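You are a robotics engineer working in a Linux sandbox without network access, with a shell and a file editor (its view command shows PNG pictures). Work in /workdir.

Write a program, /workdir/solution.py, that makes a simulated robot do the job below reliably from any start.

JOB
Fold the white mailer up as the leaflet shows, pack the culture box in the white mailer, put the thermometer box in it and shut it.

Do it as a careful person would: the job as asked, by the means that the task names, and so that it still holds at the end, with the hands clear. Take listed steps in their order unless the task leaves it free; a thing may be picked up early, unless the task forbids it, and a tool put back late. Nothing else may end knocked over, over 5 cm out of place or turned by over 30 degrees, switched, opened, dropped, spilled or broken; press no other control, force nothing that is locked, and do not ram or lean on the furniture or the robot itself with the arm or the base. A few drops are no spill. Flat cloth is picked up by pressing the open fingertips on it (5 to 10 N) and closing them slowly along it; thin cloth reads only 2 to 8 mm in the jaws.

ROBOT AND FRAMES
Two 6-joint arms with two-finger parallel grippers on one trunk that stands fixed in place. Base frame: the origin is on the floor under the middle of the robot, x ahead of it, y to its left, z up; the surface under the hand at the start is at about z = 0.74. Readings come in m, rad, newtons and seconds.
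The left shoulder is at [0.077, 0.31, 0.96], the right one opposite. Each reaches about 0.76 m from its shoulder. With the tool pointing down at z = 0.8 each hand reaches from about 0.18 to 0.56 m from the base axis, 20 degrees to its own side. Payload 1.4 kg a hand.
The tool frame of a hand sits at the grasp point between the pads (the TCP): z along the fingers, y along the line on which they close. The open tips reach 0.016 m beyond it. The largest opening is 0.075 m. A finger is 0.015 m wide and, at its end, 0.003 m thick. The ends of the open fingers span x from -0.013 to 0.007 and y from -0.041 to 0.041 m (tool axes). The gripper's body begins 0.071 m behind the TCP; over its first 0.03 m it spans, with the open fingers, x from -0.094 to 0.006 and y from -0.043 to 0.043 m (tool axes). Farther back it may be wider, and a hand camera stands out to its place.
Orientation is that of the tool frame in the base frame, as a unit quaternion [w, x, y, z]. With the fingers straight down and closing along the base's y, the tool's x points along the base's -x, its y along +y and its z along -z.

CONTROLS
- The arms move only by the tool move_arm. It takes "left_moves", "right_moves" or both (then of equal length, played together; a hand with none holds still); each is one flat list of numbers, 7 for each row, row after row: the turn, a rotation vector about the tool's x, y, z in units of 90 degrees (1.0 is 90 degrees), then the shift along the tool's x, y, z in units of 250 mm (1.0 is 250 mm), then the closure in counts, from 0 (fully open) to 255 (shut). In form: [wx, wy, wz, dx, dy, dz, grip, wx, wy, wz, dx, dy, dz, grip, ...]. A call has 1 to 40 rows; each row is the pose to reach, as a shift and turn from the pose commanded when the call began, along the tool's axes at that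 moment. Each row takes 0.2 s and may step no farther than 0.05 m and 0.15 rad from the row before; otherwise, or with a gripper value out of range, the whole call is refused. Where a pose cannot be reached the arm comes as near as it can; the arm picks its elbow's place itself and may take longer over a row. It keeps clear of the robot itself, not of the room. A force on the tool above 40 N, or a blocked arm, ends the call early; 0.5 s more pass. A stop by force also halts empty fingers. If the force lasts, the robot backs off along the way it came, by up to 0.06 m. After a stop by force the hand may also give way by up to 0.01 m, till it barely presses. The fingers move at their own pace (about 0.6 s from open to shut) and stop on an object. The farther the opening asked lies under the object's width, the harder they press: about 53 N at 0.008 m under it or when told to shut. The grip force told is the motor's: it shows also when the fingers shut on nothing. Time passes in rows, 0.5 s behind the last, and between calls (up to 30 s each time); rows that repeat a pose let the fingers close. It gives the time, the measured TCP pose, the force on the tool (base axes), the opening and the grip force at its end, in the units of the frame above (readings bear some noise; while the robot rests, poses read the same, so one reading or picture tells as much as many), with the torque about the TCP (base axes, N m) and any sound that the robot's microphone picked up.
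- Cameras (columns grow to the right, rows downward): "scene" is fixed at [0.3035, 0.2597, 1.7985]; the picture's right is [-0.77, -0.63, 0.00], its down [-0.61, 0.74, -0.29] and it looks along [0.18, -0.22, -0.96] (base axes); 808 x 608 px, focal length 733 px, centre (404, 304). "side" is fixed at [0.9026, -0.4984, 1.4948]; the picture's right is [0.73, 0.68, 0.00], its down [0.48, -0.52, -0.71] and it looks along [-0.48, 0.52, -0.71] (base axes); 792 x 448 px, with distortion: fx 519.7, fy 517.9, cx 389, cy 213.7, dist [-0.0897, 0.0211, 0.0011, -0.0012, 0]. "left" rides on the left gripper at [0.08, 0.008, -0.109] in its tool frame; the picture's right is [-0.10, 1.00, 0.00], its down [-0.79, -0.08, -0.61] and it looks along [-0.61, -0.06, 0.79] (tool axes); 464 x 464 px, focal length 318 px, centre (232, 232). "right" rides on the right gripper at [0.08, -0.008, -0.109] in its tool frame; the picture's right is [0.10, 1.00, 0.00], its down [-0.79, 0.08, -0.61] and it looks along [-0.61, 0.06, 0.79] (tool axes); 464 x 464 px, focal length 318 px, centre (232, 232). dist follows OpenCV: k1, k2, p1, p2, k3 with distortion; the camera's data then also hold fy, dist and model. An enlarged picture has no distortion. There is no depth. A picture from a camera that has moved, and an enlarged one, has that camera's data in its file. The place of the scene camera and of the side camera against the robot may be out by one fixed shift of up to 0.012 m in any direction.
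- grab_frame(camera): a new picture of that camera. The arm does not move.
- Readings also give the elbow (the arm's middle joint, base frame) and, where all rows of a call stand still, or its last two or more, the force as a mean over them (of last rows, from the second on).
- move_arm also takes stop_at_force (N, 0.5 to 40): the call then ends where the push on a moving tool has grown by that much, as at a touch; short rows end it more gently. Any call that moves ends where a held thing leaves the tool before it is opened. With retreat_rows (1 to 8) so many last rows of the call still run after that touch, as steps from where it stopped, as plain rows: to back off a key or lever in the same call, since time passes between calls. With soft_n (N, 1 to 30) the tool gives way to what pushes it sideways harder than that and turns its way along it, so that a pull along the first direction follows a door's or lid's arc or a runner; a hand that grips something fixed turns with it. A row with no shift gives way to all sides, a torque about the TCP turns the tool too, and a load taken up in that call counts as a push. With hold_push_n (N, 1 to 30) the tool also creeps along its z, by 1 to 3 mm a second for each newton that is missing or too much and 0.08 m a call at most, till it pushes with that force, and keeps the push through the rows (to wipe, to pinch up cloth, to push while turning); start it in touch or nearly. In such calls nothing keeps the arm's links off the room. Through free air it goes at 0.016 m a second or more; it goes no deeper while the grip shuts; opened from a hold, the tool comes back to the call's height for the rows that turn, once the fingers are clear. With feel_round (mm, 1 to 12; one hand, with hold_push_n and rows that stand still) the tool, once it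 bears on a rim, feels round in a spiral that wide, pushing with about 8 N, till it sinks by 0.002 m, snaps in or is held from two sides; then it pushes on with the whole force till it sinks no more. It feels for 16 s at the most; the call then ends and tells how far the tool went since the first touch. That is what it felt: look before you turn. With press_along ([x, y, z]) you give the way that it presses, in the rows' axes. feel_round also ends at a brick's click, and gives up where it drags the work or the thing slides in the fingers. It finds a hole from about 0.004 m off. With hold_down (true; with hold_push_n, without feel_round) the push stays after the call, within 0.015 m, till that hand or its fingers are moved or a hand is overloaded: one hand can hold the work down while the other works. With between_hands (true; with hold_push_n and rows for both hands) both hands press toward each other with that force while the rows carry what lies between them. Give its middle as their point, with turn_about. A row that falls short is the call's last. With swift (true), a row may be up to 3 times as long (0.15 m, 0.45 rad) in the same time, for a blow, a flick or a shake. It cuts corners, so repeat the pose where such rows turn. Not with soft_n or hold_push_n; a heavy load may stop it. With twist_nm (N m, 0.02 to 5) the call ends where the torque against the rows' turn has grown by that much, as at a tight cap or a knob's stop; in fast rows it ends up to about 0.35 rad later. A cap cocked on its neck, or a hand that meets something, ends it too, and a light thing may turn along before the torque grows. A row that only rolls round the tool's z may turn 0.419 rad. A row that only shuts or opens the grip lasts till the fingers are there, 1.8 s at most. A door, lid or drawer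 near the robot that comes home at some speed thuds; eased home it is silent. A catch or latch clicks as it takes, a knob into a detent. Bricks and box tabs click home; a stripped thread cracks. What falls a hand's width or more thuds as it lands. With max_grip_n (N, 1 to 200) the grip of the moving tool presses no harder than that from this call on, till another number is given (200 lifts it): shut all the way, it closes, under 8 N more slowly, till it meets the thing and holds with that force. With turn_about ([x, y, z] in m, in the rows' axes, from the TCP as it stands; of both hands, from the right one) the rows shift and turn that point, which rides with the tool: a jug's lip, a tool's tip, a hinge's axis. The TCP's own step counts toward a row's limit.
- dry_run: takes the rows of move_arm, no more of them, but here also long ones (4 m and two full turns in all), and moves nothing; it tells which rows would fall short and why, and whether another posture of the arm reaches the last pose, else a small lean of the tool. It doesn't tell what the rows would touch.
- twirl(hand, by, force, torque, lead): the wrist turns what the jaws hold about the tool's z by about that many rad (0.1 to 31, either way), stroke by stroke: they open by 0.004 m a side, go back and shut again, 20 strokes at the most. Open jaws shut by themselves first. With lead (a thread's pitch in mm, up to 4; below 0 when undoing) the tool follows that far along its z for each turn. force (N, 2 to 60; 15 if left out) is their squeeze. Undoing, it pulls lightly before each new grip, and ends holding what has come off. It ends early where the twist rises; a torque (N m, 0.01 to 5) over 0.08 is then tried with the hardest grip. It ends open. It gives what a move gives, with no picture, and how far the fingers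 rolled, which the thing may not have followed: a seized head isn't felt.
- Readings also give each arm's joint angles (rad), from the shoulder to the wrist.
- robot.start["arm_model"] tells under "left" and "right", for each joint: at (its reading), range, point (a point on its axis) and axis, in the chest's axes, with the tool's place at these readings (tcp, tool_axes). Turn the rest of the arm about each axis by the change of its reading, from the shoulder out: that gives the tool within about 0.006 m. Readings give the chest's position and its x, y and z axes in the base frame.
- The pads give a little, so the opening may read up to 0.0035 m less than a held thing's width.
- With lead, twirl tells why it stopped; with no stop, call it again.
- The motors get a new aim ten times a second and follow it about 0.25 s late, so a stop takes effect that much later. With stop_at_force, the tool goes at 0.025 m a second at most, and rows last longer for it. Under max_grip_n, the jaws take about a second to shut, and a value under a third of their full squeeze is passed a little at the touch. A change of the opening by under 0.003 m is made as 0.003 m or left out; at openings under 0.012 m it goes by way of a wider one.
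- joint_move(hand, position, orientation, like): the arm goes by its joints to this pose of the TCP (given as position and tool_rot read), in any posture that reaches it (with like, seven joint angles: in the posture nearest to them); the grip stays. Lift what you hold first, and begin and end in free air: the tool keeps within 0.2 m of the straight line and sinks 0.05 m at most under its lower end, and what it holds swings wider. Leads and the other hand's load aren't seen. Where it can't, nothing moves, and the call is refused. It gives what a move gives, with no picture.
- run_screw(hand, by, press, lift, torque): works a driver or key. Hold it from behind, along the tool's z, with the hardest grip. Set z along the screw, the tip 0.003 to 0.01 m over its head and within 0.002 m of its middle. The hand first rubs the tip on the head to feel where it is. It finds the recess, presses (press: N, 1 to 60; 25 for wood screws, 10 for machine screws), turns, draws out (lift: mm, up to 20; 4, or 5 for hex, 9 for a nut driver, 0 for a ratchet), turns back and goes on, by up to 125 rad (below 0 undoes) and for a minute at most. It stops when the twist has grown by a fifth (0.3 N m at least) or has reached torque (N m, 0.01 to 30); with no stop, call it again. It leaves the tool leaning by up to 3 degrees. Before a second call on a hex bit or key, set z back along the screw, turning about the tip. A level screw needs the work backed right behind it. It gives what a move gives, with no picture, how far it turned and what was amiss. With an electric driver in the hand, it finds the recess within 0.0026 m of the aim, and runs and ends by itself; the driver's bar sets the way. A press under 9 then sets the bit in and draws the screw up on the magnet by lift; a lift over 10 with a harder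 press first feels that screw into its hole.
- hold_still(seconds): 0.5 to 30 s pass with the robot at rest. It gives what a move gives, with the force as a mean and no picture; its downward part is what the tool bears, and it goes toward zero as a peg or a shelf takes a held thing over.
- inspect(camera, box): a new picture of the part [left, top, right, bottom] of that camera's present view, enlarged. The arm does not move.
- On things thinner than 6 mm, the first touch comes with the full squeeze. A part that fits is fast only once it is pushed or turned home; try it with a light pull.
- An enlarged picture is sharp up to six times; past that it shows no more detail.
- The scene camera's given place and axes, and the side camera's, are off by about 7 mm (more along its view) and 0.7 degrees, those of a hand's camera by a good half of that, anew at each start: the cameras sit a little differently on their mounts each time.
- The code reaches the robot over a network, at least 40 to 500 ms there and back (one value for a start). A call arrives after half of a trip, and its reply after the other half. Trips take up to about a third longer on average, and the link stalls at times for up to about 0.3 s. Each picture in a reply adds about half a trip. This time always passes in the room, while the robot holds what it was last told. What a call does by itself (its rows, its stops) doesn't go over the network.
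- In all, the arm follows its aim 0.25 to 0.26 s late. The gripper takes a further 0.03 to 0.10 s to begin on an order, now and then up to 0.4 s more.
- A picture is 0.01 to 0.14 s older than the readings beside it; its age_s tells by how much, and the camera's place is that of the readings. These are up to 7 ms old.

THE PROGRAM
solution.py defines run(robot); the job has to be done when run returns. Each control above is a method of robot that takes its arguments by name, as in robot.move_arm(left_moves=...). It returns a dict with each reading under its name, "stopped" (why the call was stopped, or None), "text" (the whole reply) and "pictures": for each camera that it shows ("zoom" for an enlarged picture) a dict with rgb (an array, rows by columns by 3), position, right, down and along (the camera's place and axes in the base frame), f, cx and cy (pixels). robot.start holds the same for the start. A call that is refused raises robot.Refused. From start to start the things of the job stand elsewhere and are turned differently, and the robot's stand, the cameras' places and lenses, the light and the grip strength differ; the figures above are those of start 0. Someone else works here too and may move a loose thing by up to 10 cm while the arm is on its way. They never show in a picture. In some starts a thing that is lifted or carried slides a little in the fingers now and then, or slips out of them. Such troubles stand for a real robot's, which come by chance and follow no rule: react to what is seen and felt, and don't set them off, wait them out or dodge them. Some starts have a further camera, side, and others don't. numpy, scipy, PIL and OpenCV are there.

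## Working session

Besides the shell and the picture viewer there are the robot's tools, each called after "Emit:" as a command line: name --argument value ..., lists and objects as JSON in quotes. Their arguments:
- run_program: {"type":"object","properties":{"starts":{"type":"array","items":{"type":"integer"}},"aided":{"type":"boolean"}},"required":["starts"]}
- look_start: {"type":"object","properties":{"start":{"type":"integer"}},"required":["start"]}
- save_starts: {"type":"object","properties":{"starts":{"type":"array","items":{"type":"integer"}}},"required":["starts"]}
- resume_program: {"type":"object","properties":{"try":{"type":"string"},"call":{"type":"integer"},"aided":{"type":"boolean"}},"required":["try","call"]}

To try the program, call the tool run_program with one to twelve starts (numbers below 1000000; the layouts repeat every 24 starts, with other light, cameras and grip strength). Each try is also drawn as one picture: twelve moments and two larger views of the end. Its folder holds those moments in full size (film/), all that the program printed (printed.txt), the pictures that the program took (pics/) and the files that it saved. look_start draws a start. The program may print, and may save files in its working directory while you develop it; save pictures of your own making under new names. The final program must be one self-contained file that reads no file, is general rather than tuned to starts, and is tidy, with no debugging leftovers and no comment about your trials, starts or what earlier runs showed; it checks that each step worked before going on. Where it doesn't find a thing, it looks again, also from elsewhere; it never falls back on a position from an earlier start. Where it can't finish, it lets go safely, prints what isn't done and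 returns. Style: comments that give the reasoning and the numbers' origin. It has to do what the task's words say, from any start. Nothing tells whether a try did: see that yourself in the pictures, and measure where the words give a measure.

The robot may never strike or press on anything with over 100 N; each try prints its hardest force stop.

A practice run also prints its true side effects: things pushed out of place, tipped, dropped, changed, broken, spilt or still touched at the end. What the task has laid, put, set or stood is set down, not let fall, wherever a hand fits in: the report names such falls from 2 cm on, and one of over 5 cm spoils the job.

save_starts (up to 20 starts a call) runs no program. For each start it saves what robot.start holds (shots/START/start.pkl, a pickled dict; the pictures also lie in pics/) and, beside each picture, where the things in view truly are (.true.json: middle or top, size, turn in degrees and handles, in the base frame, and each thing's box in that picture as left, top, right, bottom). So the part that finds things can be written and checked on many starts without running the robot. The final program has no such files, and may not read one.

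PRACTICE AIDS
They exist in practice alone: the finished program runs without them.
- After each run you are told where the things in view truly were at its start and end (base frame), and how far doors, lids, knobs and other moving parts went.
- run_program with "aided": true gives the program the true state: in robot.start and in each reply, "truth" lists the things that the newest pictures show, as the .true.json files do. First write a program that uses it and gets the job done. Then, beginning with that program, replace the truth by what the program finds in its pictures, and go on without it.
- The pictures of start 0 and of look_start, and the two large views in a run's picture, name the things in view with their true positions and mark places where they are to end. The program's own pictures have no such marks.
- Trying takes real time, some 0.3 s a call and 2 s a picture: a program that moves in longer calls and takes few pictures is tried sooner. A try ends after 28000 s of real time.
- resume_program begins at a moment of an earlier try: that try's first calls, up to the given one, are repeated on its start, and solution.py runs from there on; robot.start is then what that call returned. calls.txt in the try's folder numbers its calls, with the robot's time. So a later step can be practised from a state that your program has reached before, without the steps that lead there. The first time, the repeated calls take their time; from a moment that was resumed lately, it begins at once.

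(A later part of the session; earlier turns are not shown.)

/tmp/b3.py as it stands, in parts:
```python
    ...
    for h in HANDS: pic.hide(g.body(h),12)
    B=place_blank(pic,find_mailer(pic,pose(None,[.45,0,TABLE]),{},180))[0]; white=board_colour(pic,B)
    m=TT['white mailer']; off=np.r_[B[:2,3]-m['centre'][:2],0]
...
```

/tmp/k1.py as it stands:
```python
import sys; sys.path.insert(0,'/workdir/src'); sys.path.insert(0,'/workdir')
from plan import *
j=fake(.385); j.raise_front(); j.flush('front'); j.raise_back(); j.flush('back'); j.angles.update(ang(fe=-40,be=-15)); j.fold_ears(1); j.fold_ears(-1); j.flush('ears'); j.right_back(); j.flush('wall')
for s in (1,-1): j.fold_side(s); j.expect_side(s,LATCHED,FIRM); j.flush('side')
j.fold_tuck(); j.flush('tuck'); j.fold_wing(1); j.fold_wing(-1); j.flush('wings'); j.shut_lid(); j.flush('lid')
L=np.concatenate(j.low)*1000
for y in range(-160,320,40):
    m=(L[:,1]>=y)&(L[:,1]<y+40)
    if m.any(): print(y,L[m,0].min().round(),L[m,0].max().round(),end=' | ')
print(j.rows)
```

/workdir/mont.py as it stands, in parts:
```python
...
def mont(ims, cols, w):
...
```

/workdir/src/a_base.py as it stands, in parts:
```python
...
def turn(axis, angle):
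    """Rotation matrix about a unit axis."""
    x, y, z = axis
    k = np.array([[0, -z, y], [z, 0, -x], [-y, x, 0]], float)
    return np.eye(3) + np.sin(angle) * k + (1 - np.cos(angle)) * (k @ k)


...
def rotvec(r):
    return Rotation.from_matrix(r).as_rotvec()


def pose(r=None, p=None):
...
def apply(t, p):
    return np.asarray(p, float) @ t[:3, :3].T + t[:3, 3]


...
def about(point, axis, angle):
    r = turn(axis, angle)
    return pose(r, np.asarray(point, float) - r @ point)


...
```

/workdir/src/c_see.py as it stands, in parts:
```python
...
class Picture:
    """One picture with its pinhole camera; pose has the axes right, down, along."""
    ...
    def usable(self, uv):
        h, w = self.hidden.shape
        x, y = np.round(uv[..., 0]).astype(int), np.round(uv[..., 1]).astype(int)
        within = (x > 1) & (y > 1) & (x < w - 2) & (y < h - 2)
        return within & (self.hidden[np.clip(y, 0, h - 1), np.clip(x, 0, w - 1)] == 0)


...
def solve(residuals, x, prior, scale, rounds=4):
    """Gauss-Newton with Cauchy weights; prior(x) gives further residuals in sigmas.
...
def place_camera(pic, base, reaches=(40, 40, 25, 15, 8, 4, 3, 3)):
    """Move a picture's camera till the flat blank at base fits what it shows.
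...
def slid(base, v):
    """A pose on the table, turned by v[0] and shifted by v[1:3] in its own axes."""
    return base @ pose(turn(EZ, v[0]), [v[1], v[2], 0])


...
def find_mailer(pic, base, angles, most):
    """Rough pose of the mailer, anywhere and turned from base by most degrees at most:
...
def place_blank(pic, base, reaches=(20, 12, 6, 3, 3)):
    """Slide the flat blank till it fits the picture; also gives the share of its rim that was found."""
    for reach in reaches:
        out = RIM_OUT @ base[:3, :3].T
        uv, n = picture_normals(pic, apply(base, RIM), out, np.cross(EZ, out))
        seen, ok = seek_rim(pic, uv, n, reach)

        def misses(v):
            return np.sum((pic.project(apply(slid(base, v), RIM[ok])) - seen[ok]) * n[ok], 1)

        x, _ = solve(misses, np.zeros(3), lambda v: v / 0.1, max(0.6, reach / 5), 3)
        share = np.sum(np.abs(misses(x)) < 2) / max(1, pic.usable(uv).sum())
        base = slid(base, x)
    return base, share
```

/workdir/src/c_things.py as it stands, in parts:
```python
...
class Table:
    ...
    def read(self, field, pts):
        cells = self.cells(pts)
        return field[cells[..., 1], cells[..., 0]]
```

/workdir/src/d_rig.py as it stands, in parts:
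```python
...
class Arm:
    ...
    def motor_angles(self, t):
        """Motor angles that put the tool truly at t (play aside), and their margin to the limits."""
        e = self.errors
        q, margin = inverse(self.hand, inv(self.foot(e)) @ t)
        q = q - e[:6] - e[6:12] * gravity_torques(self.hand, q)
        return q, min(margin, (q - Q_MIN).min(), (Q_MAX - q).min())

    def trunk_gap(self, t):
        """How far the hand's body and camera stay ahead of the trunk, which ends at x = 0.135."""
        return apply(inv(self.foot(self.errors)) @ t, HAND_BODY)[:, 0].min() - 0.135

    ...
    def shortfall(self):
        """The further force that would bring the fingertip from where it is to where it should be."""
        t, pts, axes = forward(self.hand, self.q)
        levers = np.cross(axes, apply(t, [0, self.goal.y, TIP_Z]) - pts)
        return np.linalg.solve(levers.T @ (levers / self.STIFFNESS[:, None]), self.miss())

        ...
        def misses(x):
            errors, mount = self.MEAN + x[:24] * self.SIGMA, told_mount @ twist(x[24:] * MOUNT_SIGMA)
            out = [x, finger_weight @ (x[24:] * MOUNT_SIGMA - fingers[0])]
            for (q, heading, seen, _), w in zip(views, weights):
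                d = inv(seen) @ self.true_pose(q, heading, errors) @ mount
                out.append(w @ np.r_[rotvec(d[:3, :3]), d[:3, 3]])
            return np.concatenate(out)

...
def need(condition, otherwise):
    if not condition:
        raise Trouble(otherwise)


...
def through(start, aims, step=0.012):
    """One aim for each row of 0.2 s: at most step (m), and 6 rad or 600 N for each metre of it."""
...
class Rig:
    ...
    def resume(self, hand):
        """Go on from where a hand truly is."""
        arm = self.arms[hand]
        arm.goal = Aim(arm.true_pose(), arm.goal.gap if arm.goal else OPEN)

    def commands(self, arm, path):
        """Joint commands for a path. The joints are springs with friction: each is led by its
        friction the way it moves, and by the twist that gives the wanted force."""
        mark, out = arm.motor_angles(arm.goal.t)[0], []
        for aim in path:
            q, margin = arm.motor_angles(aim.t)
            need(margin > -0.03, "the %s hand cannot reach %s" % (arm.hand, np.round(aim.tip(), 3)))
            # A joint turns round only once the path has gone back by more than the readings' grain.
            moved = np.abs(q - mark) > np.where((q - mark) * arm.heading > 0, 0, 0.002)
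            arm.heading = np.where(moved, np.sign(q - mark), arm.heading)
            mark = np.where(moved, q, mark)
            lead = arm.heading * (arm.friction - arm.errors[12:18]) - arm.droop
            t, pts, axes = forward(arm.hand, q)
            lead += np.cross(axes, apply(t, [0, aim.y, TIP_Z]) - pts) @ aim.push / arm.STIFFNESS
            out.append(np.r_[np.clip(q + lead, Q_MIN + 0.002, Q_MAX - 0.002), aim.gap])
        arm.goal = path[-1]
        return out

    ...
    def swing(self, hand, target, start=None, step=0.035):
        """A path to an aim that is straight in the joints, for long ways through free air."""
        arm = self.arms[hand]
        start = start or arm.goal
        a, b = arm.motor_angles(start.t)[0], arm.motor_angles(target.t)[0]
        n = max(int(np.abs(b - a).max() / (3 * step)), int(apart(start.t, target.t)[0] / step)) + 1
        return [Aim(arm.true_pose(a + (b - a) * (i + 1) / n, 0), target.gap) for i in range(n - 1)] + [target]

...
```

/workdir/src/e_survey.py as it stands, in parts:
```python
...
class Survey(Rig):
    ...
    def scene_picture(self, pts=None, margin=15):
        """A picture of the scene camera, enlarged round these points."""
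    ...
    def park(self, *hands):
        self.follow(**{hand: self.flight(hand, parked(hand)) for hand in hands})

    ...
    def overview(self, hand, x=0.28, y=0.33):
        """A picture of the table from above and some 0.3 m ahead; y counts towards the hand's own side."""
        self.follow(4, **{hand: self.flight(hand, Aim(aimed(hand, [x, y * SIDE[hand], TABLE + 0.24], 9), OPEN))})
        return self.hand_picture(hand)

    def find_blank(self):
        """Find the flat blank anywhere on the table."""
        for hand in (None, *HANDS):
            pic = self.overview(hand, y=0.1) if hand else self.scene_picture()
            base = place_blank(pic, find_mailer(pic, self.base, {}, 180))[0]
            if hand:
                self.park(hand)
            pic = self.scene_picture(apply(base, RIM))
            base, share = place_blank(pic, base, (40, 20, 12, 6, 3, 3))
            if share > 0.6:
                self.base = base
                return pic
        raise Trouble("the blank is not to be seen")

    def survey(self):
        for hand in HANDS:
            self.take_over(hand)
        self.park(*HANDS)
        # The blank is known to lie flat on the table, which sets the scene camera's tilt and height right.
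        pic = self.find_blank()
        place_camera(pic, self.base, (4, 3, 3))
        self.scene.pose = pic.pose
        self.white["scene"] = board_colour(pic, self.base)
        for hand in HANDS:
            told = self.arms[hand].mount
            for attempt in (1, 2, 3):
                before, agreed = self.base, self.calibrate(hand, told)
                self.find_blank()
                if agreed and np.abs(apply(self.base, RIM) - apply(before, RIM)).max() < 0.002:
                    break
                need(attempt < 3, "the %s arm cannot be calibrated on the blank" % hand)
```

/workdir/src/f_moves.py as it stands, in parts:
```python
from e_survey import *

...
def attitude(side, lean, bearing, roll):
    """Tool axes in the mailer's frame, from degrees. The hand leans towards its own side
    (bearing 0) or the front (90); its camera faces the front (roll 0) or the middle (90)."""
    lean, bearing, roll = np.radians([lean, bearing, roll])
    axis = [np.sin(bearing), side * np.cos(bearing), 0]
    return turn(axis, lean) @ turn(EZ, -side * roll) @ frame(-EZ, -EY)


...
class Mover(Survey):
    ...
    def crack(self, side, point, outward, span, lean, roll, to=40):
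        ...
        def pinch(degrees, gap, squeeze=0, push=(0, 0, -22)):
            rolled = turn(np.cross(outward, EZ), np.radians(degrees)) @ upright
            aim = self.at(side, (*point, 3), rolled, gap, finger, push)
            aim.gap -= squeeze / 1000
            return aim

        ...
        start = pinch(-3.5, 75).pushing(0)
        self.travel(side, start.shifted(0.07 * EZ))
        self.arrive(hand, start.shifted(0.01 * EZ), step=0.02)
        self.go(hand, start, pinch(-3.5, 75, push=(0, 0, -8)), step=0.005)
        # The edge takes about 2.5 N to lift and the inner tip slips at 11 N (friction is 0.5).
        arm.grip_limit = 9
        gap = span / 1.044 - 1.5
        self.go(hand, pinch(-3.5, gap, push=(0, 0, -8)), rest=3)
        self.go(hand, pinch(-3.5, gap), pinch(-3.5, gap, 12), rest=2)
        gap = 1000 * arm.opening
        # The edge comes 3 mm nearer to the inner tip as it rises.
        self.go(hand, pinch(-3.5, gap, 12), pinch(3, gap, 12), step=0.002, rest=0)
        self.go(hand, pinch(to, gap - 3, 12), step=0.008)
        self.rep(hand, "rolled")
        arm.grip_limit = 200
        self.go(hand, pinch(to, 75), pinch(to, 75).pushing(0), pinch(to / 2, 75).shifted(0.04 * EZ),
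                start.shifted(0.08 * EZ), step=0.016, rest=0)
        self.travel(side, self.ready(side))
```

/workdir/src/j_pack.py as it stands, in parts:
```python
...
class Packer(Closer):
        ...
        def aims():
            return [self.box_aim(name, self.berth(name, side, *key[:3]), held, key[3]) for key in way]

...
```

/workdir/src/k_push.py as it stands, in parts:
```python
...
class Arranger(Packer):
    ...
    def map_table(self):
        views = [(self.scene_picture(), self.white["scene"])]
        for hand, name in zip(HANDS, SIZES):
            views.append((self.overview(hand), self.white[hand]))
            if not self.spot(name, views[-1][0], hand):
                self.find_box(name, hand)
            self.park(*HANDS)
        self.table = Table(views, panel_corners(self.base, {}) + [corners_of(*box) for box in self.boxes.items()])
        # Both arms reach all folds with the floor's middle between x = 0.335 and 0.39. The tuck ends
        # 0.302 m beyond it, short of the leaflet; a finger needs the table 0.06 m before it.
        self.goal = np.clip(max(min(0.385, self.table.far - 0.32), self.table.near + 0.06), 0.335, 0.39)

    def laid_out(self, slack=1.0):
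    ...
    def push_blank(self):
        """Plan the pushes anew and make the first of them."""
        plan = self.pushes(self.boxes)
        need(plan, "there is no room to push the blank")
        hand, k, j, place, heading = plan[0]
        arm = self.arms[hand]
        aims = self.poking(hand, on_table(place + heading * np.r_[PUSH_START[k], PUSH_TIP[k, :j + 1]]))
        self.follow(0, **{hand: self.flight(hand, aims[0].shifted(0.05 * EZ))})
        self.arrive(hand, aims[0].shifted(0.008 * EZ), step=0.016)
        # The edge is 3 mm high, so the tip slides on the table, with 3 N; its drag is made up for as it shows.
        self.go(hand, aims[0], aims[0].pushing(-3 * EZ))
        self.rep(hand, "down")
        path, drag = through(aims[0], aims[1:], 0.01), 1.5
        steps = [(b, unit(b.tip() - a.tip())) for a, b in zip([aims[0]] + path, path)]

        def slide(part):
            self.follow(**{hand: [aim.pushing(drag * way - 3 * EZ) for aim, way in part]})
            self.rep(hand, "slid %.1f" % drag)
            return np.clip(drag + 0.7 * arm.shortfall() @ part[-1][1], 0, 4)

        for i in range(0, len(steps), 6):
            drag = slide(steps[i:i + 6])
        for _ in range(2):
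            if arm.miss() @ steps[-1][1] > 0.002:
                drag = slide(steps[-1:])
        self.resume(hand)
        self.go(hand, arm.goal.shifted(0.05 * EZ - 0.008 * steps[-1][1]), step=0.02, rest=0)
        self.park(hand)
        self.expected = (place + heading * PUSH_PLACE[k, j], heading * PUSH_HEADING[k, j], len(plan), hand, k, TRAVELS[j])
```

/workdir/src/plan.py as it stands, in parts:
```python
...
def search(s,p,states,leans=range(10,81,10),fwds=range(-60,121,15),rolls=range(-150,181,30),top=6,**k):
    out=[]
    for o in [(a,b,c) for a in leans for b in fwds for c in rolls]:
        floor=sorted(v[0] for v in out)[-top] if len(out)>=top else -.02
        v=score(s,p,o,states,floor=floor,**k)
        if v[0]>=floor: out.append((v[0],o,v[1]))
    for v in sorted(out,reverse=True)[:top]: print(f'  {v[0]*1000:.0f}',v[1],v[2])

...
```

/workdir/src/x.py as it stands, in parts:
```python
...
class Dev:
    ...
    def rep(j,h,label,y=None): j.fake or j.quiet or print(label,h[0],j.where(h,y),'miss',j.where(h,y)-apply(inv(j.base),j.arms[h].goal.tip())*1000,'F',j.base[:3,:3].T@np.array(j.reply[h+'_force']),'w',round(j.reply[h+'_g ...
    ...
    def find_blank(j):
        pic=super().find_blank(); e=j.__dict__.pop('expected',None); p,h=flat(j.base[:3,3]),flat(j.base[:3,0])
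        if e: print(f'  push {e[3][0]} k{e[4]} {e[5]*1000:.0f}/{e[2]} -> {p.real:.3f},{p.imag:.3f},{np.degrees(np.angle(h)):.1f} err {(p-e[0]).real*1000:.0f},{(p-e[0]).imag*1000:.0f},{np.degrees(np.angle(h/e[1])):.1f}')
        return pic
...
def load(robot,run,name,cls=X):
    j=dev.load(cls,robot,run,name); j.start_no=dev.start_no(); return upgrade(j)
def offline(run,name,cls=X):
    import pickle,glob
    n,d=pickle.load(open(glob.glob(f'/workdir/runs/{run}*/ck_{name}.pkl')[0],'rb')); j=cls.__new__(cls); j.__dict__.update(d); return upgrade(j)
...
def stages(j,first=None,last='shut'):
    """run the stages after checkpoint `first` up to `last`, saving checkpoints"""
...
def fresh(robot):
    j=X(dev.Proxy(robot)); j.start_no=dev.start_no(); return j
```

```bash
cd /workdir && cat > /tmp/sub.py <<'E'
def sub(path,old,new):
    path='/workdir/src/'+path+'.py'; s=open(path).read(); assert s.count(old)==1,(path,old,s.count(old)); open(path,'w').write(s.replace(old,new))
E
python - <<'E'
import sys; sys.path.insert(0,'/tmp')
from sub import sub
sub('d_rig','''    def trunk_gap(self, t):''','''    def nearest_angles(self, aim):
        """The same for an aim. One that lies at the edge of the reach is tilted about its fingertip, by up
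        to 15 degrees: about the line between the fingertips, or any way if they are shut."""
        best = self.motor_angles(aim.t)
        for angle in np.radians(np.arange(1, 16)):
            if best[1] > 0.03:
                break
            axes = [way * aim.t[:3, k] for k in ((1, 0) if aim.gap < 0.001 and not self.carrying else (1,)) for way in (1, -1)]
            best = max([best] + [self.motor_angles(about(aim.tip(), axis, angle) @ aim.t) for axis in axes], key=lambda b: b[1])
        return best

    def trunk_gap(self, t):''')
sub('d_rig','''        mark, out = arm.motor_angles(arm.goal.t)[0], []
        for aim in path:
            q, margin = arm.motor_angles(aim.t)
''','''        mark, out = arm.nearest_angles(arm.goal)[0], []
        for aim in path:
            q, margin = arm.nearest_angles(aim)
''')
sub('d_rig','''        a, b = arm.motor_angles(start.t)[0], arm.motor_angles(target.t)[0]
''','''        a, b = arm.nearest_angles(start)[0], arm.nearest_angles(target)[0]
''')
sub('e_survey','''                need(attempt < 3, "the %s arm cannot be calibrated on the blank" % hand)
''','''                need(attempt < 3, "the %s arm cannot be calibrated on the blank" % hand)
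        self.recentre()

    def recentre(self):
        """So far all places are as the scene camera has them, some centimetres off. What counts
        for the reach is where the arms stand, so the frame is shifted to them."""
        shift = np.mean([arm.errors[21:] for arm in self.arms.values()], 0) * [1, 1, 0]
        self.scene.pose, self.base = pose(None, -shift) @ self.scene.pose, pose(None, -shift) @ self.base
        for hand, arm in self.arms.items():
            arm.errors[21:] -= shift
            self.resume(hand)
''')
sub('k_push','''        # Both arms reach all folds with the floor's middle between x = 0.335 and 0.39. The tuck ends
        # 0.302 m beyond it, short of the leaflet; a finger needs the table 0.06 m before it.
        self.goal = np.clip(max(min(0.385, self.table.far - 0.32), self.table.near + 0.06), 0.335, 0.39)
''','''        # Both arms reach all folds with the floor's middle between x = 0.335 and 0.4, and folding shoves it
        # ahead. The tuck ends 0.302 m beyond it, short of the leaflet; a finger needs the table 0.06 m before it.
        self.goal = np.clip(max(min(0.355, self.table.far - 0.32), self.table.near + 0.06), 0.335, 0.39)
''')
sub('f_moves','''        self.go(hand, pinch(-3.5, gap), pinch(-3.5, gap, 12), rest=2)
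        gap = 1000 * arm.opening
        # The edge comes 3 mm nearer to the inner tip as it rises.
        self.go(hand, pinch(-3.5, gap, 12), pinch(3, gap, 12), step=0.002, rest=0)
        self.go(hand, pinch(to, gap - 3, 12), step=0.008)
''','''        self.go(hand, pinch(-3.5, gap), pinch(-3.5, gap, 12), rest=2)
        gap = 1000 * arm.opening
        # The edge comes 3 mm nearer to the inner tip as it rises, and that tip slips into the crease.
        self.go(hand, pinch(-3.5, gap, 12), pinch(3, gap, 12), step=0.002, rest=0)
        self.go(hand, pinch(to, gap - 3, 17), step=0.008)
''')
sub('k_push','''        self.rep(hand, "down")
''','')
sub('k_push','''            self.rep(hand, "slid %.1f" % drag)
''','')
sub('k_push','''drag = through(aims[0], aims[1:], 0.01), 1.5''','''drag = through(aims[0], aims[1:], 0.01), 2.5''')
sub('k_push','''arm.shortfall() @ part[-1][1], 0, 4)''','''arm.shortfall() @ part[-1][1], 0, 5)''')
E
cat > solution.py <<'E'
import sys; sys.path.insert(0,'/workdir/src')
from x import *
def run(robot):
    stages(fresh(robot))
E
python /tmp/k1.py | cut -c1-330
```

```text
-- raise_front43 
-- front 
-- raise_back68 
-- back r:wing+=-3(f+2 raise_back82 back37)
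-- ears l:front=-5(f-1 hold_front31 ); r:front ear+=-0(f+1 fold_ear112 beR110); l:front ear-=-0(f-1 fold_ear112 beL110)
-- wall r:tuck*=3(J5 right_back136 back97)
-- fold_side160 r:wing+=1(f+2 crack208 ); r:front ear+=-2(f+3 crack211 ); r:back ear+=1(f+2 crack211 )
-- side r:outer+=-6(f-1 fold_side188 ); r:top+=-2(f-1 fold_side188 ); r:front ear+=-4(f-1 fold_side194 )
-- fold_side160 l:front ear-=-2(f-3 crack211 ); l:back ear-=1(f-2 crack211 )
-- side l:outer-=-6(f+1 fold_side188 ); l:top-=-2(f+1 fold_side194 ); l:front ear-=-4(f+1 fold_side194 )
-- tuck l:wing-=-8(f+2 fold_tuck24 tuck-22); l:lid=4(f+1 fold_tuck12 ); r:tuck=-2(f-1 fold_tuck24 tuck-22)
-- wings r:wing+=-10(f-2 fold_wing46 ); r:lid=-2(f-1 fold_wing49 wR172); l:wing-=-7(rail fold_wing46 ); l:lid=-2(f+1 fold_wing49 wL172)
-- tuck in 
-- lid 
-160 42.0 87.0 | -120 -157.0 191.0 | -80 -273.0 159.0 | -40 -345.0 361.0 | 0 -323.0 357.0 | 40 -177.0 176.0 | 80 -174.0 250.0 | 120 -244.0 248.0 | 160 53.0 266.0 | 200 54.0 279.0 | 3364
```

Emit:
run_program --starts '[22]' --aided true

```text
start 22: the program ran to its end; ended at 33 s after 19 calls; force stops 0; side effects: none; picture: runs/064_start22/film.png
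truly, at the start (base frame, m): white mailer middle [0.394, -0.002, 0.741], turned -117.0 degrees; culture box middle [0.4, 0.35, 0.749], turned 159.0 degrees; white mailer inside top [0.398, -0.004, 0.743], turned -117.0 degrees; thermometer box middle [0.444, -0.373, 0.749], turned -31.0 degrees; white mailer right wall top middle [0.318, -0.154, 0.741], turned to 0.0 degrees (shut 90.0, open 0.0); white mailer right inner wall middle [0.303, -0.184, 0.741], turned to 0.0 degrees (shut 90.0, open 0.0); white mailer right outer wall middle [0.334, -0.123, 0.741], turned to 0.0 degrees (shut 90.0, open 0.0); white mailer right back ear middle [0.419, -0.157, 0.741], turned to 0.0 degrees (shut 90.0, open 0.0); white mailer right front ear middle [0.255, -0.075, 0.741], turned to -0.0 degrees (shut 90.0, open 0.0); white mailer right lid wing middle [0.508, -0.188, 0.741], turned to 0.0 degrees (shut 90.0, open 0.0); white mailer left front ear middle [0.369, 0.153, 0.741], turned to -0.0 degrees (shut 90.0, open 0.0); white mailer front wall middle [0.311, 0.04, 0.741], turned to 0.0 degrees (shut 90.0, open 0.0); white mailer back wall middle [0.478, -0.044, 0.741], turned to -0.0 degrees (shut 90.0, open 0.0); white mailer left outer wall middle [0.455, 0.119, 0.741], turned to 0.0 degrees (shut 90.0, open 0.0); white mailer lid middle [0.559, -0.085, 0.741], turned to -0.0 degrees (shut 90.0, open 0.0); white mailer left wall top middle [0.471, 0.15, 0.741], turned to 0.0 degrees (shut 90.0, open 0.0)
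truly, at the end (base frame, m): white mailer middle [0.394, -0.002, 0.741], turned -117.0 degrees; culture box middle [0.4, 0.35, 0.749], turned 159.0 degrees; white mailer inside top [0.398, -0.004, 0.743], turned -117.0 degrees; thermometer box middle [0.444, -0.373, 0.749], turned -31.0 degrees; white mailer right inner wall middle [0.303, -0.184, 0.741], turned to 0.0 degrees (shut 90.0, open 0.0)
truly, parts that move: white mailer right wall top turns from 90 (shut) to 0 (open) degrees: 0 at the start, 0 to 0 on the way, 0 at the end; white mailer right inner wall turns from 90 (shut) to 0 (open) degrees: 0 at the start, 0 to 0 on the way, 0 at the end; white mailer right outer wall turns from 90 (shut) to 0 (open) degrees: 0 at the start, 0 to 0 on the way, 0 at the end; white mailer right back ear turns from 90 (shut) to 0 (open) degrees: 0 at the start, 0 to 0 on the way, 0 at the end; white mailer right front ear turns from 90 (shut) to 0 (open) degrees: -0 at the start, -0 to -0 on the way, -0 at the end; white mailer right lid wing turns from 90 (shut) to 0 (open) degrees: 0 at the start, 0 to 0 on the way, 0 at the end; white mailer left front ear turns from 90 (shut) to 0 (open) degrees: -0 at the start, -0 to -0 on the way, -0 at the end; white mailer front wall turns from 90 (shut) to 0 (open) degrees: 0 at the start, 0 to 0 on the way, 0 at the end
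STOPPED in finding the blank : the blank is not to be seen ['survey:140', 'find_blank:56', 'find_blank:133']
```

```bash
cd /workdir && ls runs/064*/pics; cat mont.py; python - <<'E'
import sys,glob,cv2; sys.path.insert(0,'.')
from mont import mont
fs=sorted(glob.glob('runs/064*/pics/*.png')); print(fs)
cv2.imwrite('v/a.png',mont([cv2.imread(f) for f in fs[-6:]],3,500))
E
```

```text
000_left.json
000_left.png
000_right.json
000_right.png
000_scene.json
000_scene.png
000_side.json
000_side.png
005_scene.json
005_scene.png
006_zoom.json
006_zoom.png
009_left.json
009_left.png
012_zoom.json
012_zoom.png
015_right.json
015_right.png
018_zoom.json
018_zoom.png
import cv2, numpy as np, json, os, sys
def mont(ims, cols, w):
    out=[]
    for im in ims:
        h=int(im.shape[0]*w/im.shape[1]); out.append(cv2.resize(im,(w,h),interpolation=cv2.INTER_AREA))
    H=max(i.shape[0] for i in out)
    out=[cv2.copyMakeBorder(i,0,H-i.shape[0],0,0,cv2.BORDER_CONSTANT) for i in out]
    while len(out)%cols: out.append(np.zeros_like(out[0]))
    return np.vstack([np.hstack(out[i:i+cols]) for i in range(0,len(out),cols)])
['runs/064_start22/pics/000_left.png', 'runs/064_start22/pics/000_right.png', 'runs/064_start22/pics/000_scene.png', 'runs/064_start22/pics/000_side.png', 'runs/064_start22/pics/005_scene.png', 'runs/064_start22/pics/006_zoom.png', 'runs/064_start22/pics/009_left.png', 'runs/064_start22/pics/012_zoom.png', 'runs/064_start22/pics/015_right.png', 'runs/064_start22/pics/018_zoom.png']
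```

View /workdir/v/a.png

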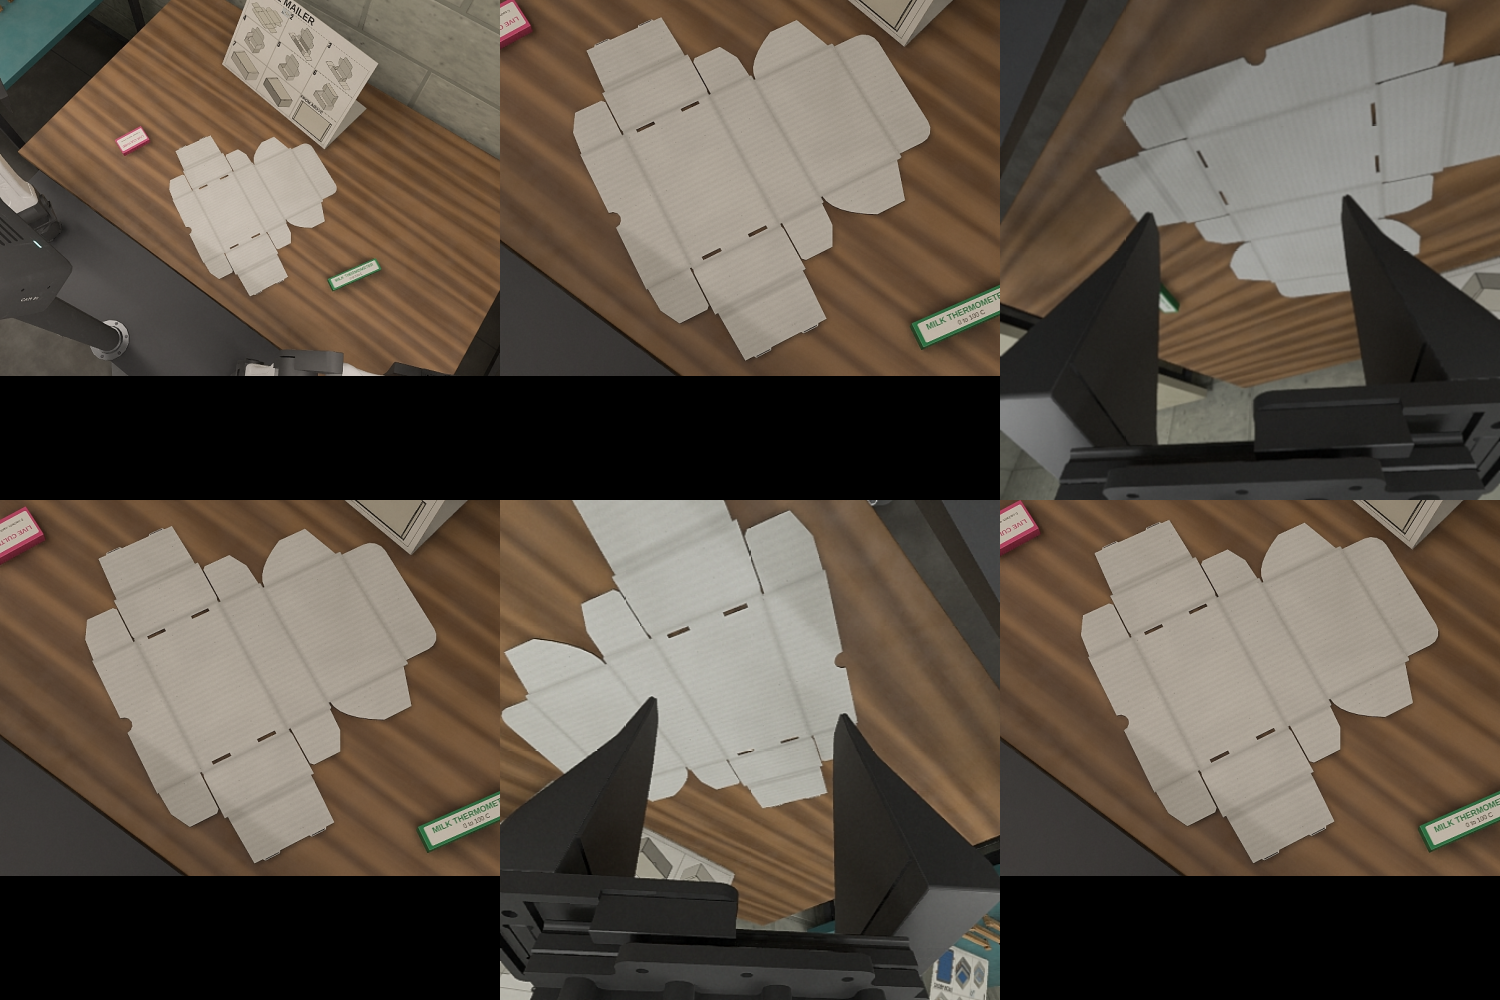

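```bash
cd /workdir && cat > /tmp/ld.py <<'E'
import sys; sys.path.insert(0,'/workdir/src'); sys.path.insert(0,'/workdir')
from x import *
import json,glob
def ld(f):
    d=json.load(open(f[:-4]+'.json')); d['rgb']=cv2.imread(f)[...,::-1]; return d
E
cat runs/064*/pics/006_zoom.json | head -c 900; python - <<'E'
import sys; sys.path.insert(0,'/tmp')
from ld import *
np.set_printoptions(precision=4)
st=pickle.load(open('/workdir/shots/22/start.pkl','rb'))
sc=Picture(st['pictures']['scene']); 
d=dict(st['pictures']['scene']); d['rgb']=cv2.imread('runs/064_start22/pics/005_scene.png')[...,::-1]; pic=Picture(d)
B,s=place_blank(pic,find_mailer(pic,pose(None,[.45,0,TABLE]),{},180)); print(B[:3,3],s)
p0=pic.pose; print(place_camera(pic,B,(8,4,3,3))[1], inv(p0)@pic.pose)
E
```

```text
{"position": [0.0351, -0.3333, 2.0939], "right": [0.6027, -0.798, 0.0], "down": [-0.7347, -0.5549, -0.3901], "along": [0.3113, 0.2351, -0.9208], "f": 1781.8, "cx": 396.5, "cy": 209.1, "age_s": 0.081}[0.4009 0.0153 0.74  ] 0.8111753371868978
0.9922928709055877 [[ 1.      0.0017  0.0026 -0.0037]
 [-0.0017  1.      0.0046 -0.0047]
 [-0.0026 -0.0046  1.      0.0202]
 [ 0.      0.      0.      1.    ]]
```

```bash
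cd /workdir && python - <<'E'
import sys; sys.path.insert(0,'/tmp')
from sub import sub
sub('c_see','''    """Slide the flat blank till it fits the picture; also gives the share of its rim that was found."""''','''    """Slide the flat blank till it fits the picture."""''')
sub('c_see','''        x, _ = solve(misses, np.zeros(3), lambda v: v / 0.1, max(0.6, reach / 5), 3)
        share = np.sum(np.abs(misses(x)) < 2) / max(1, pic.usable(uv).sum())
        base = slid(base, x)
    return base, share
''','''        if ok.sum() > 20:
            base = slid(base, solve(misses, np.zeros(3), lambda v: v / 0.1, max(0.6, reach / 5), 3)[0])
    return base
''')
sub('e_survey','''        """Find the flat blank anywhere on the table."""
        for hand in (None, *HANDS):
            pic = self.overview(hand, y=0.1) if hand else self.scene_picture()
            base = place_blank(pic, find_mailer(pic, self.base, {}, 180))[0]
            if hand:
                self.park(hand)
            pic = self.scene_picture(apply(base, RIM))
            base, share = place_blank(pic, base, (40, 20, 12, 6, 3, 3))
            if share > 0.6:
                self.base = base
                return pic
''','''        """Find the flat blank anywhere on the table. Returns an enlarged picture of it, whose
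        camera has been moved to where it fits best."""
        for hand in (None, *HANDS):
            pic = self.overview(hand, y=0.1) if hand else self.scene_picture()
            base = place_blank(pic, find_mailer(pic, self.base, {}, 180))
            if hand:
                self.park(hand)
            pic = self.scene_picture(apply(base, RIM))
            base = place_blank(pic, base, (40, 20, 12, 8))
            if place_camera(pic, base, (10, 6, 3, 3))[1] > 0.6:
                self.base = base
                return pic
''')
sub('e_survey','''        pic = self.find_blank()
        place_camera(pic, self.base, (4, 3, 3))
        self.scene.pose = pic.pose
''','''        pic = self.find_blank()
        self.scene.pose = pic.pose
''')
sub('e_survey','''            base = place_blank(pic, base, (40, 20, 12, 8))
''','''            base = place_blank(pic, base, (40, 20, 12, 6, 6))
''')
s=open('src/x.py').read(); import re
s=re.sub(r'    def refind\(j\):\n.*\n','',s); open('src/x.py','w').write(s)
E
sed -i 's/find_mailer(pic,pose(None,\[.45,0,TABLE\]),{},180))\[0\]/find_mailer(pic,pose(None,[.45,0,TABLE]),{},180))/' /tmp/b3.py /tmp/b2.py; python -c "import sys; sys.path.insert(0,'src'); import x"
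```

```text
(no output)
```

Emit:
run_program --starts '[22]' --aided true

```text
start 22: the program ran to its end; ended at 472 s after 261 calls; force stops 3, the hardest at 40 N; side effects: none; picture: runs/065_start22/film.png
truly, at the start (base frame, m): white mailer middle [0.394, -0.002, 0.741], turned -117.0 degrees; culture box middle [0.4, 0.35, 0.749], turned 159.0 degrees; white mailer inside top [0.398, -0.004, 0.743], turned -117.0 degrees; thermometer box middle [0.444, -0.373, 0.749], turned -31.0 degrees; white mailer right wall top middle [0.318, -0.154, 0.741], turned to 0.0 degrees (shut 90.0, open 0.0); white mailer right inner wall middle [0.303, -0.184, 0.741], turned to 0.0 degrees (shut 90.0, open 0.0); white mailer right outer wall middle [0.334, -0.123, 0.741], turned to 0.0 degrees (shut 90.0, open 0.0); white mailer right back ear middle [0.419, -0.157, 0.741], turned to 0.0 degrees (shut 90.0, open 0.0); white mailer right front ear middle [0.255, -0.075, 0.741], turned to -0.0 degrees (shut 90.0, open 0.0); white mailer right lid wing middle [0.508, -0.188, 0.741], turned to 0.0 degrees (shut 90.0, open 0.0); white mailer left front ear middle [0.369, 0.153, 0.741], turned to -0.0 degrees (shut 90.0, open 0.0); white mailer front wall middle [0.311, 0.04, 0.741], turned to 0.0 degrees (shut 90.0, open 0.0); white mailer back wall middle [0.478, -0.044, 0.741], turned to -0.0 degrees (shut 90.0, open 0.0); white mailer left outer wall middle [0.455, 0.119, 0.741], turned to 0.0 degrees (shut 90.0, open 0.0); white mailer lid middle [0.559, -0.085, 0.741], turned to -0.0 degrees (shut 90.0, open 0.0); white mailer left wall top middle [0.471, 0.15, 0.741], turned to 0.0 degrees (shut 90.0, open 0.0)
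truly, at the end (base frame, m): white mailer middle [0.353, 0.001, 0.742], turned -88.0 degrees; culture box middle [0.417, 0.396, 0.749], turned 151.0 degrees; white mailer inside top [0.357, 0.001, 0.743], turned -88.0 degrees; thermometer box middle [0.442, -0.382, 0.749], turned 28.0 degrees; white mailer left inner wall middle [0.346, 0.205, 0.742], turned to 0.0 degrees (shut 90.0, open 0.0); white mailer right inner wall middle [0.361, -0.203, 0.742], turned to 0.0 degrees (shut 90.0, open 0.0)
truly, parts that move: white mailer right wall top turns from 90 (shut) to 0 (open) degrees: 0 at the start, 0 to 0 on the way, -0 at the end; white mailer right inner wall turns from 90 (shut) to 0 (open) degrees: 0 at the start, 0 to 0 on the way, 0 at the end; white mailer right outer wall turns from 90 (shut) to 0 (open) degrees: 0 at the start, 0 to 0 on the way, 0 at the end; white mailer right back ear turns from 90 (shut) to 0 (open) degrees: 0 at the start, 0 to 0 on the way, 0 at the end; white mailer right front ear turns from 90 (shut) to 0 (open) degrees: -0 at the start, -0 to -0 on the way, 0 at the end; white mailer right lid wing turns from 90 (shut) to 0 (open) degrees: 0 at the start, 0 to 0 on the way, 0 at the end; white mailer left front ear turns from 90 (shut) to 0 (open) degrees: -0 at the start, -0 to -0 on the way, 0 at the end; white mailer front wall turns from 90 (shut) to 0 (open) degrees: 0 at the start, 0 to 0.2 on the way, 0.2 at the end
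2.7   5.5] miss [ 0.1 -4.2 -1.6] F [-0.4 -0.5  8.1] w 31.2 13.7
  box 18 therm right 368 1.00 at 0.457,-0.378,29 M[317.2 215.1]
  push l k81 130/2 -> 0.344,-0.007,-90.7 err 3,-8,3.3
call 138 STOPPED stopped in row 3 (right hand): the force on the tool passed its limit at 40 N (the readings are from after the stop); the commanded pose is now the measured one
While laying the blank out: stopped in row 3 (right hand): the force on the tool passed its limit at 40 N (the readings are from after the stop); the commanded pose is now the measured one
call 151 STOPPED stopped in row 3 (right hand): the force on the tool passed its limit at 40 N (the readings are from after the stop); the commanded pose is now the measured one
While laying the blank out: stopped in row 3 (right hand): the force on the tool passed its limit at 40 N (the readings are from after the stop); the commanded pose is now the measured one
  push r k14 15/1 -> 0.358,-0.004,-85.9 err 6,4,2.6
call 173 STOPPED stopped in row 3 (right hand): the force on the tool passed its limit at 40 N (the readings are from after the stop); the commanded pose is now the measured one
While laying the blank out: stopped in row 3 (right hand): the force on the tool passed its limit at 40 N (the readings are from after the stop); the commanded pose is now the measured one
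  push r k29 15/1 -> 0.346,0.001,-91.8 err -6,3,-3.5
  push r k14 15/1 -> 0.359,0.003,-87.2 err 6,3,2.4
look 19 | 0.99 moved 0,-0,0.0 
checkpoint laid call 209 t 375.5
call 215 TEXT ["right hand out of reach, approached as far as the arm can: row 1 (row 1: the arm would meet the robot's body; short by 0.006 m and 0.017 rad)"]
While raising the front wall: right hand out of reach, approached as far as the arm can
look 20 | 1.00 moved -0,0,-0.0 feR=-15
call 231 TEXT ["right hand out of reach, approached as far as the arm can: row 1 (row 1: the arm would meet the robot's body; short by 0.005 m and 0.017 rad)"]
While raising the front wall: right hand out of reach, approached as far as the arm can
look 21 | 1.00 moved -0,1,0.2 feR=-9
call 245 TEXT ["right hand out of reach, approached as far as the arm can: row 6 (row 6: the arm would meet the robot's body; short by 0.005 m and 0.017 rad)"]
While raising the front wall: right hand out of reach, approached as far as the arm can
look 22 | 1.00 moved 0,0,0.0 feR=-15
STOPPED in raising the front and back walls : raising the front wall did not come right in 3 tries ['fold_walls:76', 'step:55', 'need:124']
```

```bash
cd /workdir && cut -c1-170 runs/065*/printed.txt | head -36;  python - <<'E'
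import pickle,glob,sys
sys.path.insert(0,'src')
from x import *
np.set_printoptions(precision=0,suppress=True,linewidth=200)
j=offline('065','laid'); print(j.goal,j.table.near,j.table.far,j.base[:3,3]*1000)
for h,a in j.arms.items(): print(h[0],a.errors[:6]*1000,a.errors[18:]*1000)
E
```

```text
left 10 views 1.1
right 10 views 0.6
checkpoint survey call 51 t 102.7
  box 1 cultu left 304 1.00 at 0.401,0.354,160 M[-317.8 -152.9]
  box 2 therm right 368 1.00 at 0.459,-0.368,151 M[307.6 212. ]
  box 3 cultu left 304 1.00 at 0.400,0.354,160 M[-317.  -153.7]
gripped l [-315.6 -155.2    5.6] miss [ 1.4 -1.6 -2.4] F [-0.2 -1.   2. ] w 51.0 12.9
  box 4 cultu held 176 1.00 slid [-2.5 -0.4  1.9] tilt 0
  box 5 cultu held 172 1.00 slid [0.1 0.  0. ] tilt -0
set down l [-365.1 -160.3    5.6] miss [ 2.3 -2.5 -0.5] F [0.8 0.  6.6] w 51.0 13.0
  box 6 cultu left 304 1.00 at 0.418,0.399,151 M[-366.4 -156.6]
  box 7 cultu left 304 1.00 at 0.416,0.399,152 M[-364.9 -158.5]
gripped l [-363.7 -160.5    6.7] miss [ 1.2 -2.  -1.3] F [-0.5  0.1  0.8] w 51.0 12.7
  box 8 cultu held 184 1.00 slid [-2.9 -0.2  0.7] tilt 1
  box 9 cultu held 184 1.00 slid [0. 0. 0.] tilt -0
set down l [-364.1 -160.7    6.5] miss [ 3.5 -2.4 -0.8] F [ 2.1 -0.1  7.2] w 51.0 12.2
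  box 10 cultu left 304 1.00 at 0.418,0.400,152 M[-366.5 -157.6]
  box 11 cultu left 296 1.00 at 0.416,0.399,152 M[-365.1 -158.2]
gripped l [-364.8 -158.     7.4] miss [ 0.2  0.2 -0.6] F [0.  0.4 1.2] w 51.0 12.1
  box 12 cultu held 180 1.00 slid [-0.9 -0.3  0.1] tilt 0
  box 13 cultu held 188 1.00 slid [ 0. -0.  0.] tilt -0
set down l [-365.5 -159.3    7.4] miss [ 1.9 -3.  -0.6] F [ 1.4 -0.4  7.2] w 51.0 12.2
  box 14 cultu left 296 1.00 at 0.418,0.401,152 M[-367.5 -157.5]
  box 15 therm right 280 1.00 at 0.457,-0.370,150 M[309.8 211.5]
gripped r [310.2 209.7   6. ] miss [ 0.4 -1.8 -2. ] F [ 0.3 -1.3  2. ] w 31.2 13.5
  box 16 therm held 204 1.00 slid [-2.7 -0.1  1. ] tilt 1
  box 17 therm held 196 1.00 slid [-0.1  0.  -0.1] tilt 0
set down r [320.6 212.7   5.5] miss [ 0.1 -4.2 -1.6] F [-0.4 -0.5  8.1] w 31.2 13.7
  box 18 therm right 368 1.00 at 0.457,-0.378,29 M[317.2 215.1]
  push l k81 130/2 -> 0.344,-0.007,-90.7 err 3,-8,3.3
call 138 STOPPED stopped in row 3 (right hand): the force on the tool passed its limit at 40 N (the readings are from after the stop); the commanded pose is now the measu
While laying the blank out: stopped in row 3 (right hand): the force on the tool passed its limit at 40 N (the readings are from after the stop); the commanded pose is no
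call 151 STOPPED stopped in row 3 (right hand): the force on the tool passed its limit at 40 N (the readings are from after the stop); the commanded pose is now the measu
While laying the blank out: stopped in row 3 (right hand): the force on the tool passed its limit at 40 N (the readings are from after the stop); the commanded pose is no
  push r k14 15/1 -> 0.358,-0.004,-85.9 err 6,4,2.6
call 173 STOPPED stopped in row 3 (right hand): the force on the tool passed its limit at 40 N (the readings are from after the stop); the commanded pose is now the measu
0.355 0.18000000000000024 0.7250000000000008 [359.   3. 740.]
l [-21.  -3.   2. -93. -67.  63.] [  6. -17.  12. -19.   6.   2.]
r [  5.   9.  10.  15. -17.  95.] [ -3. -24.   3.  19.  -6.  -1.]
```

View /workdir/runs/065_start22/film.png

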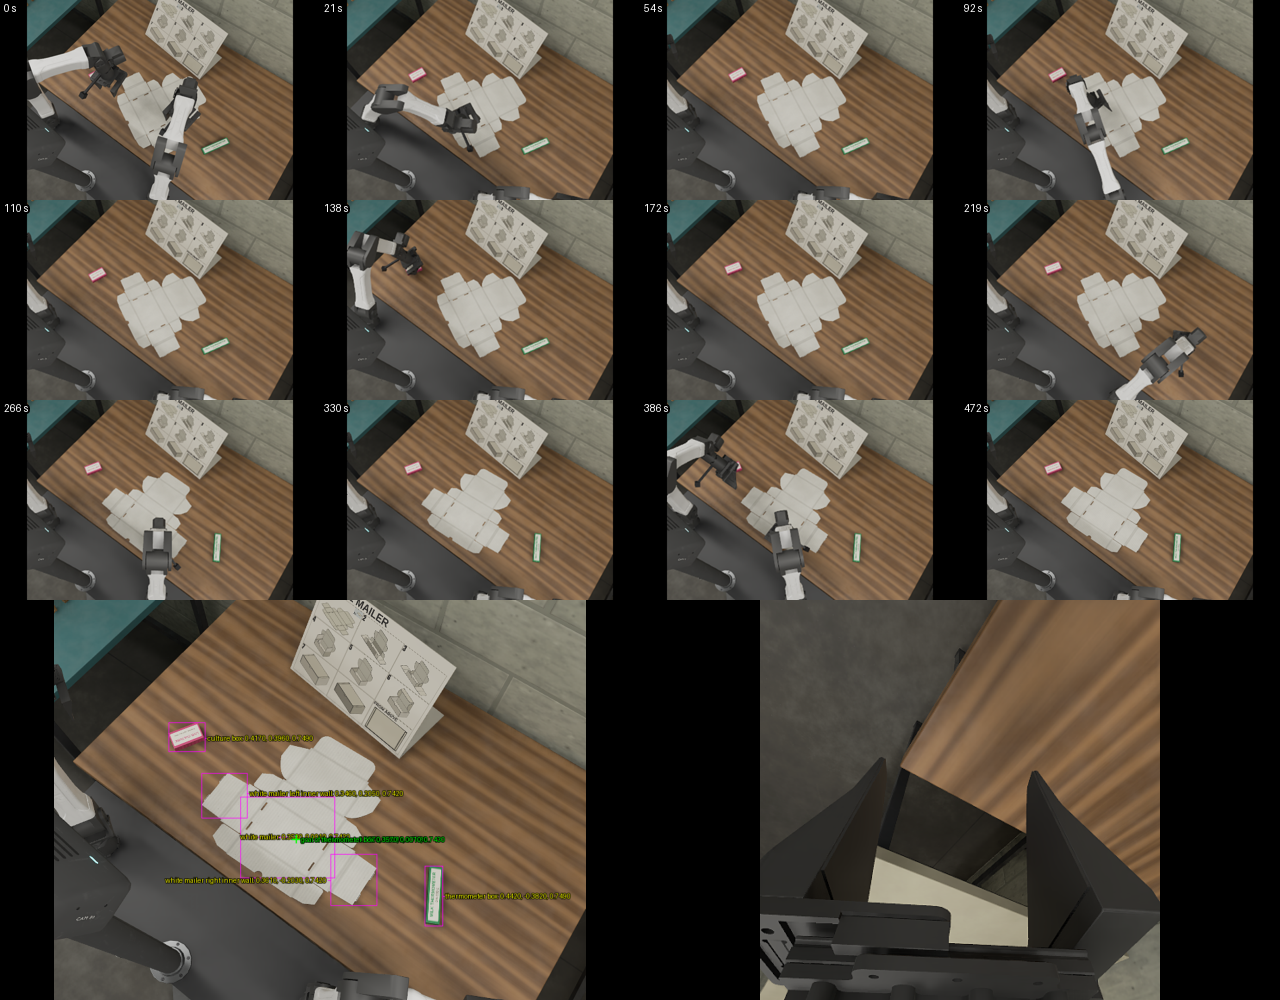

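```bash
cd /workdir && cat > solution.py <<'E'
import sys; sys.path.insert(0,'/workdir/src')
from x import *
def run(robot):
    j=load(robot,'065','laid'); a=j.arms['right']
    def dry(ts,gap=OPEN):
        rows=[]
        for t in ts:
            d=inv(a.command)@t; rows+=[*(rotvec(d[:3,:3])/(np.pi/2)),*(d[:3,3]/.25),round(255*(1-gap/OPEN))]
        return robot.dry_run(right_moves=[float(v) for v in rows])['text']
    R=turn(EZ,-np.pi/2)@attitude(1,18,0,-90)
    def T(p,R=R): return pose(R,np.array(p)-R@[0,0,TIP_Z])
    print(dry([T([.3,-.07,.8])]+[T([x,-.07,.74]) for x in np.arange(.3,.19,-.01)])[:700])
    for y in (-.07,-.2):
      for z in (.68,.70,.72,.74,.76,.80):
        xs=np.arange(.34,.13,-.006); s=dry([T([.34,y,.8])]+[T([x,y,z]) for x in xs]); m=re.search(r'rows? (\d+)',s)
        print(y,z,round(xs[int(m.group(1))-2],3) if m else None,'body' in s)
E
```

```text
(no output)
```

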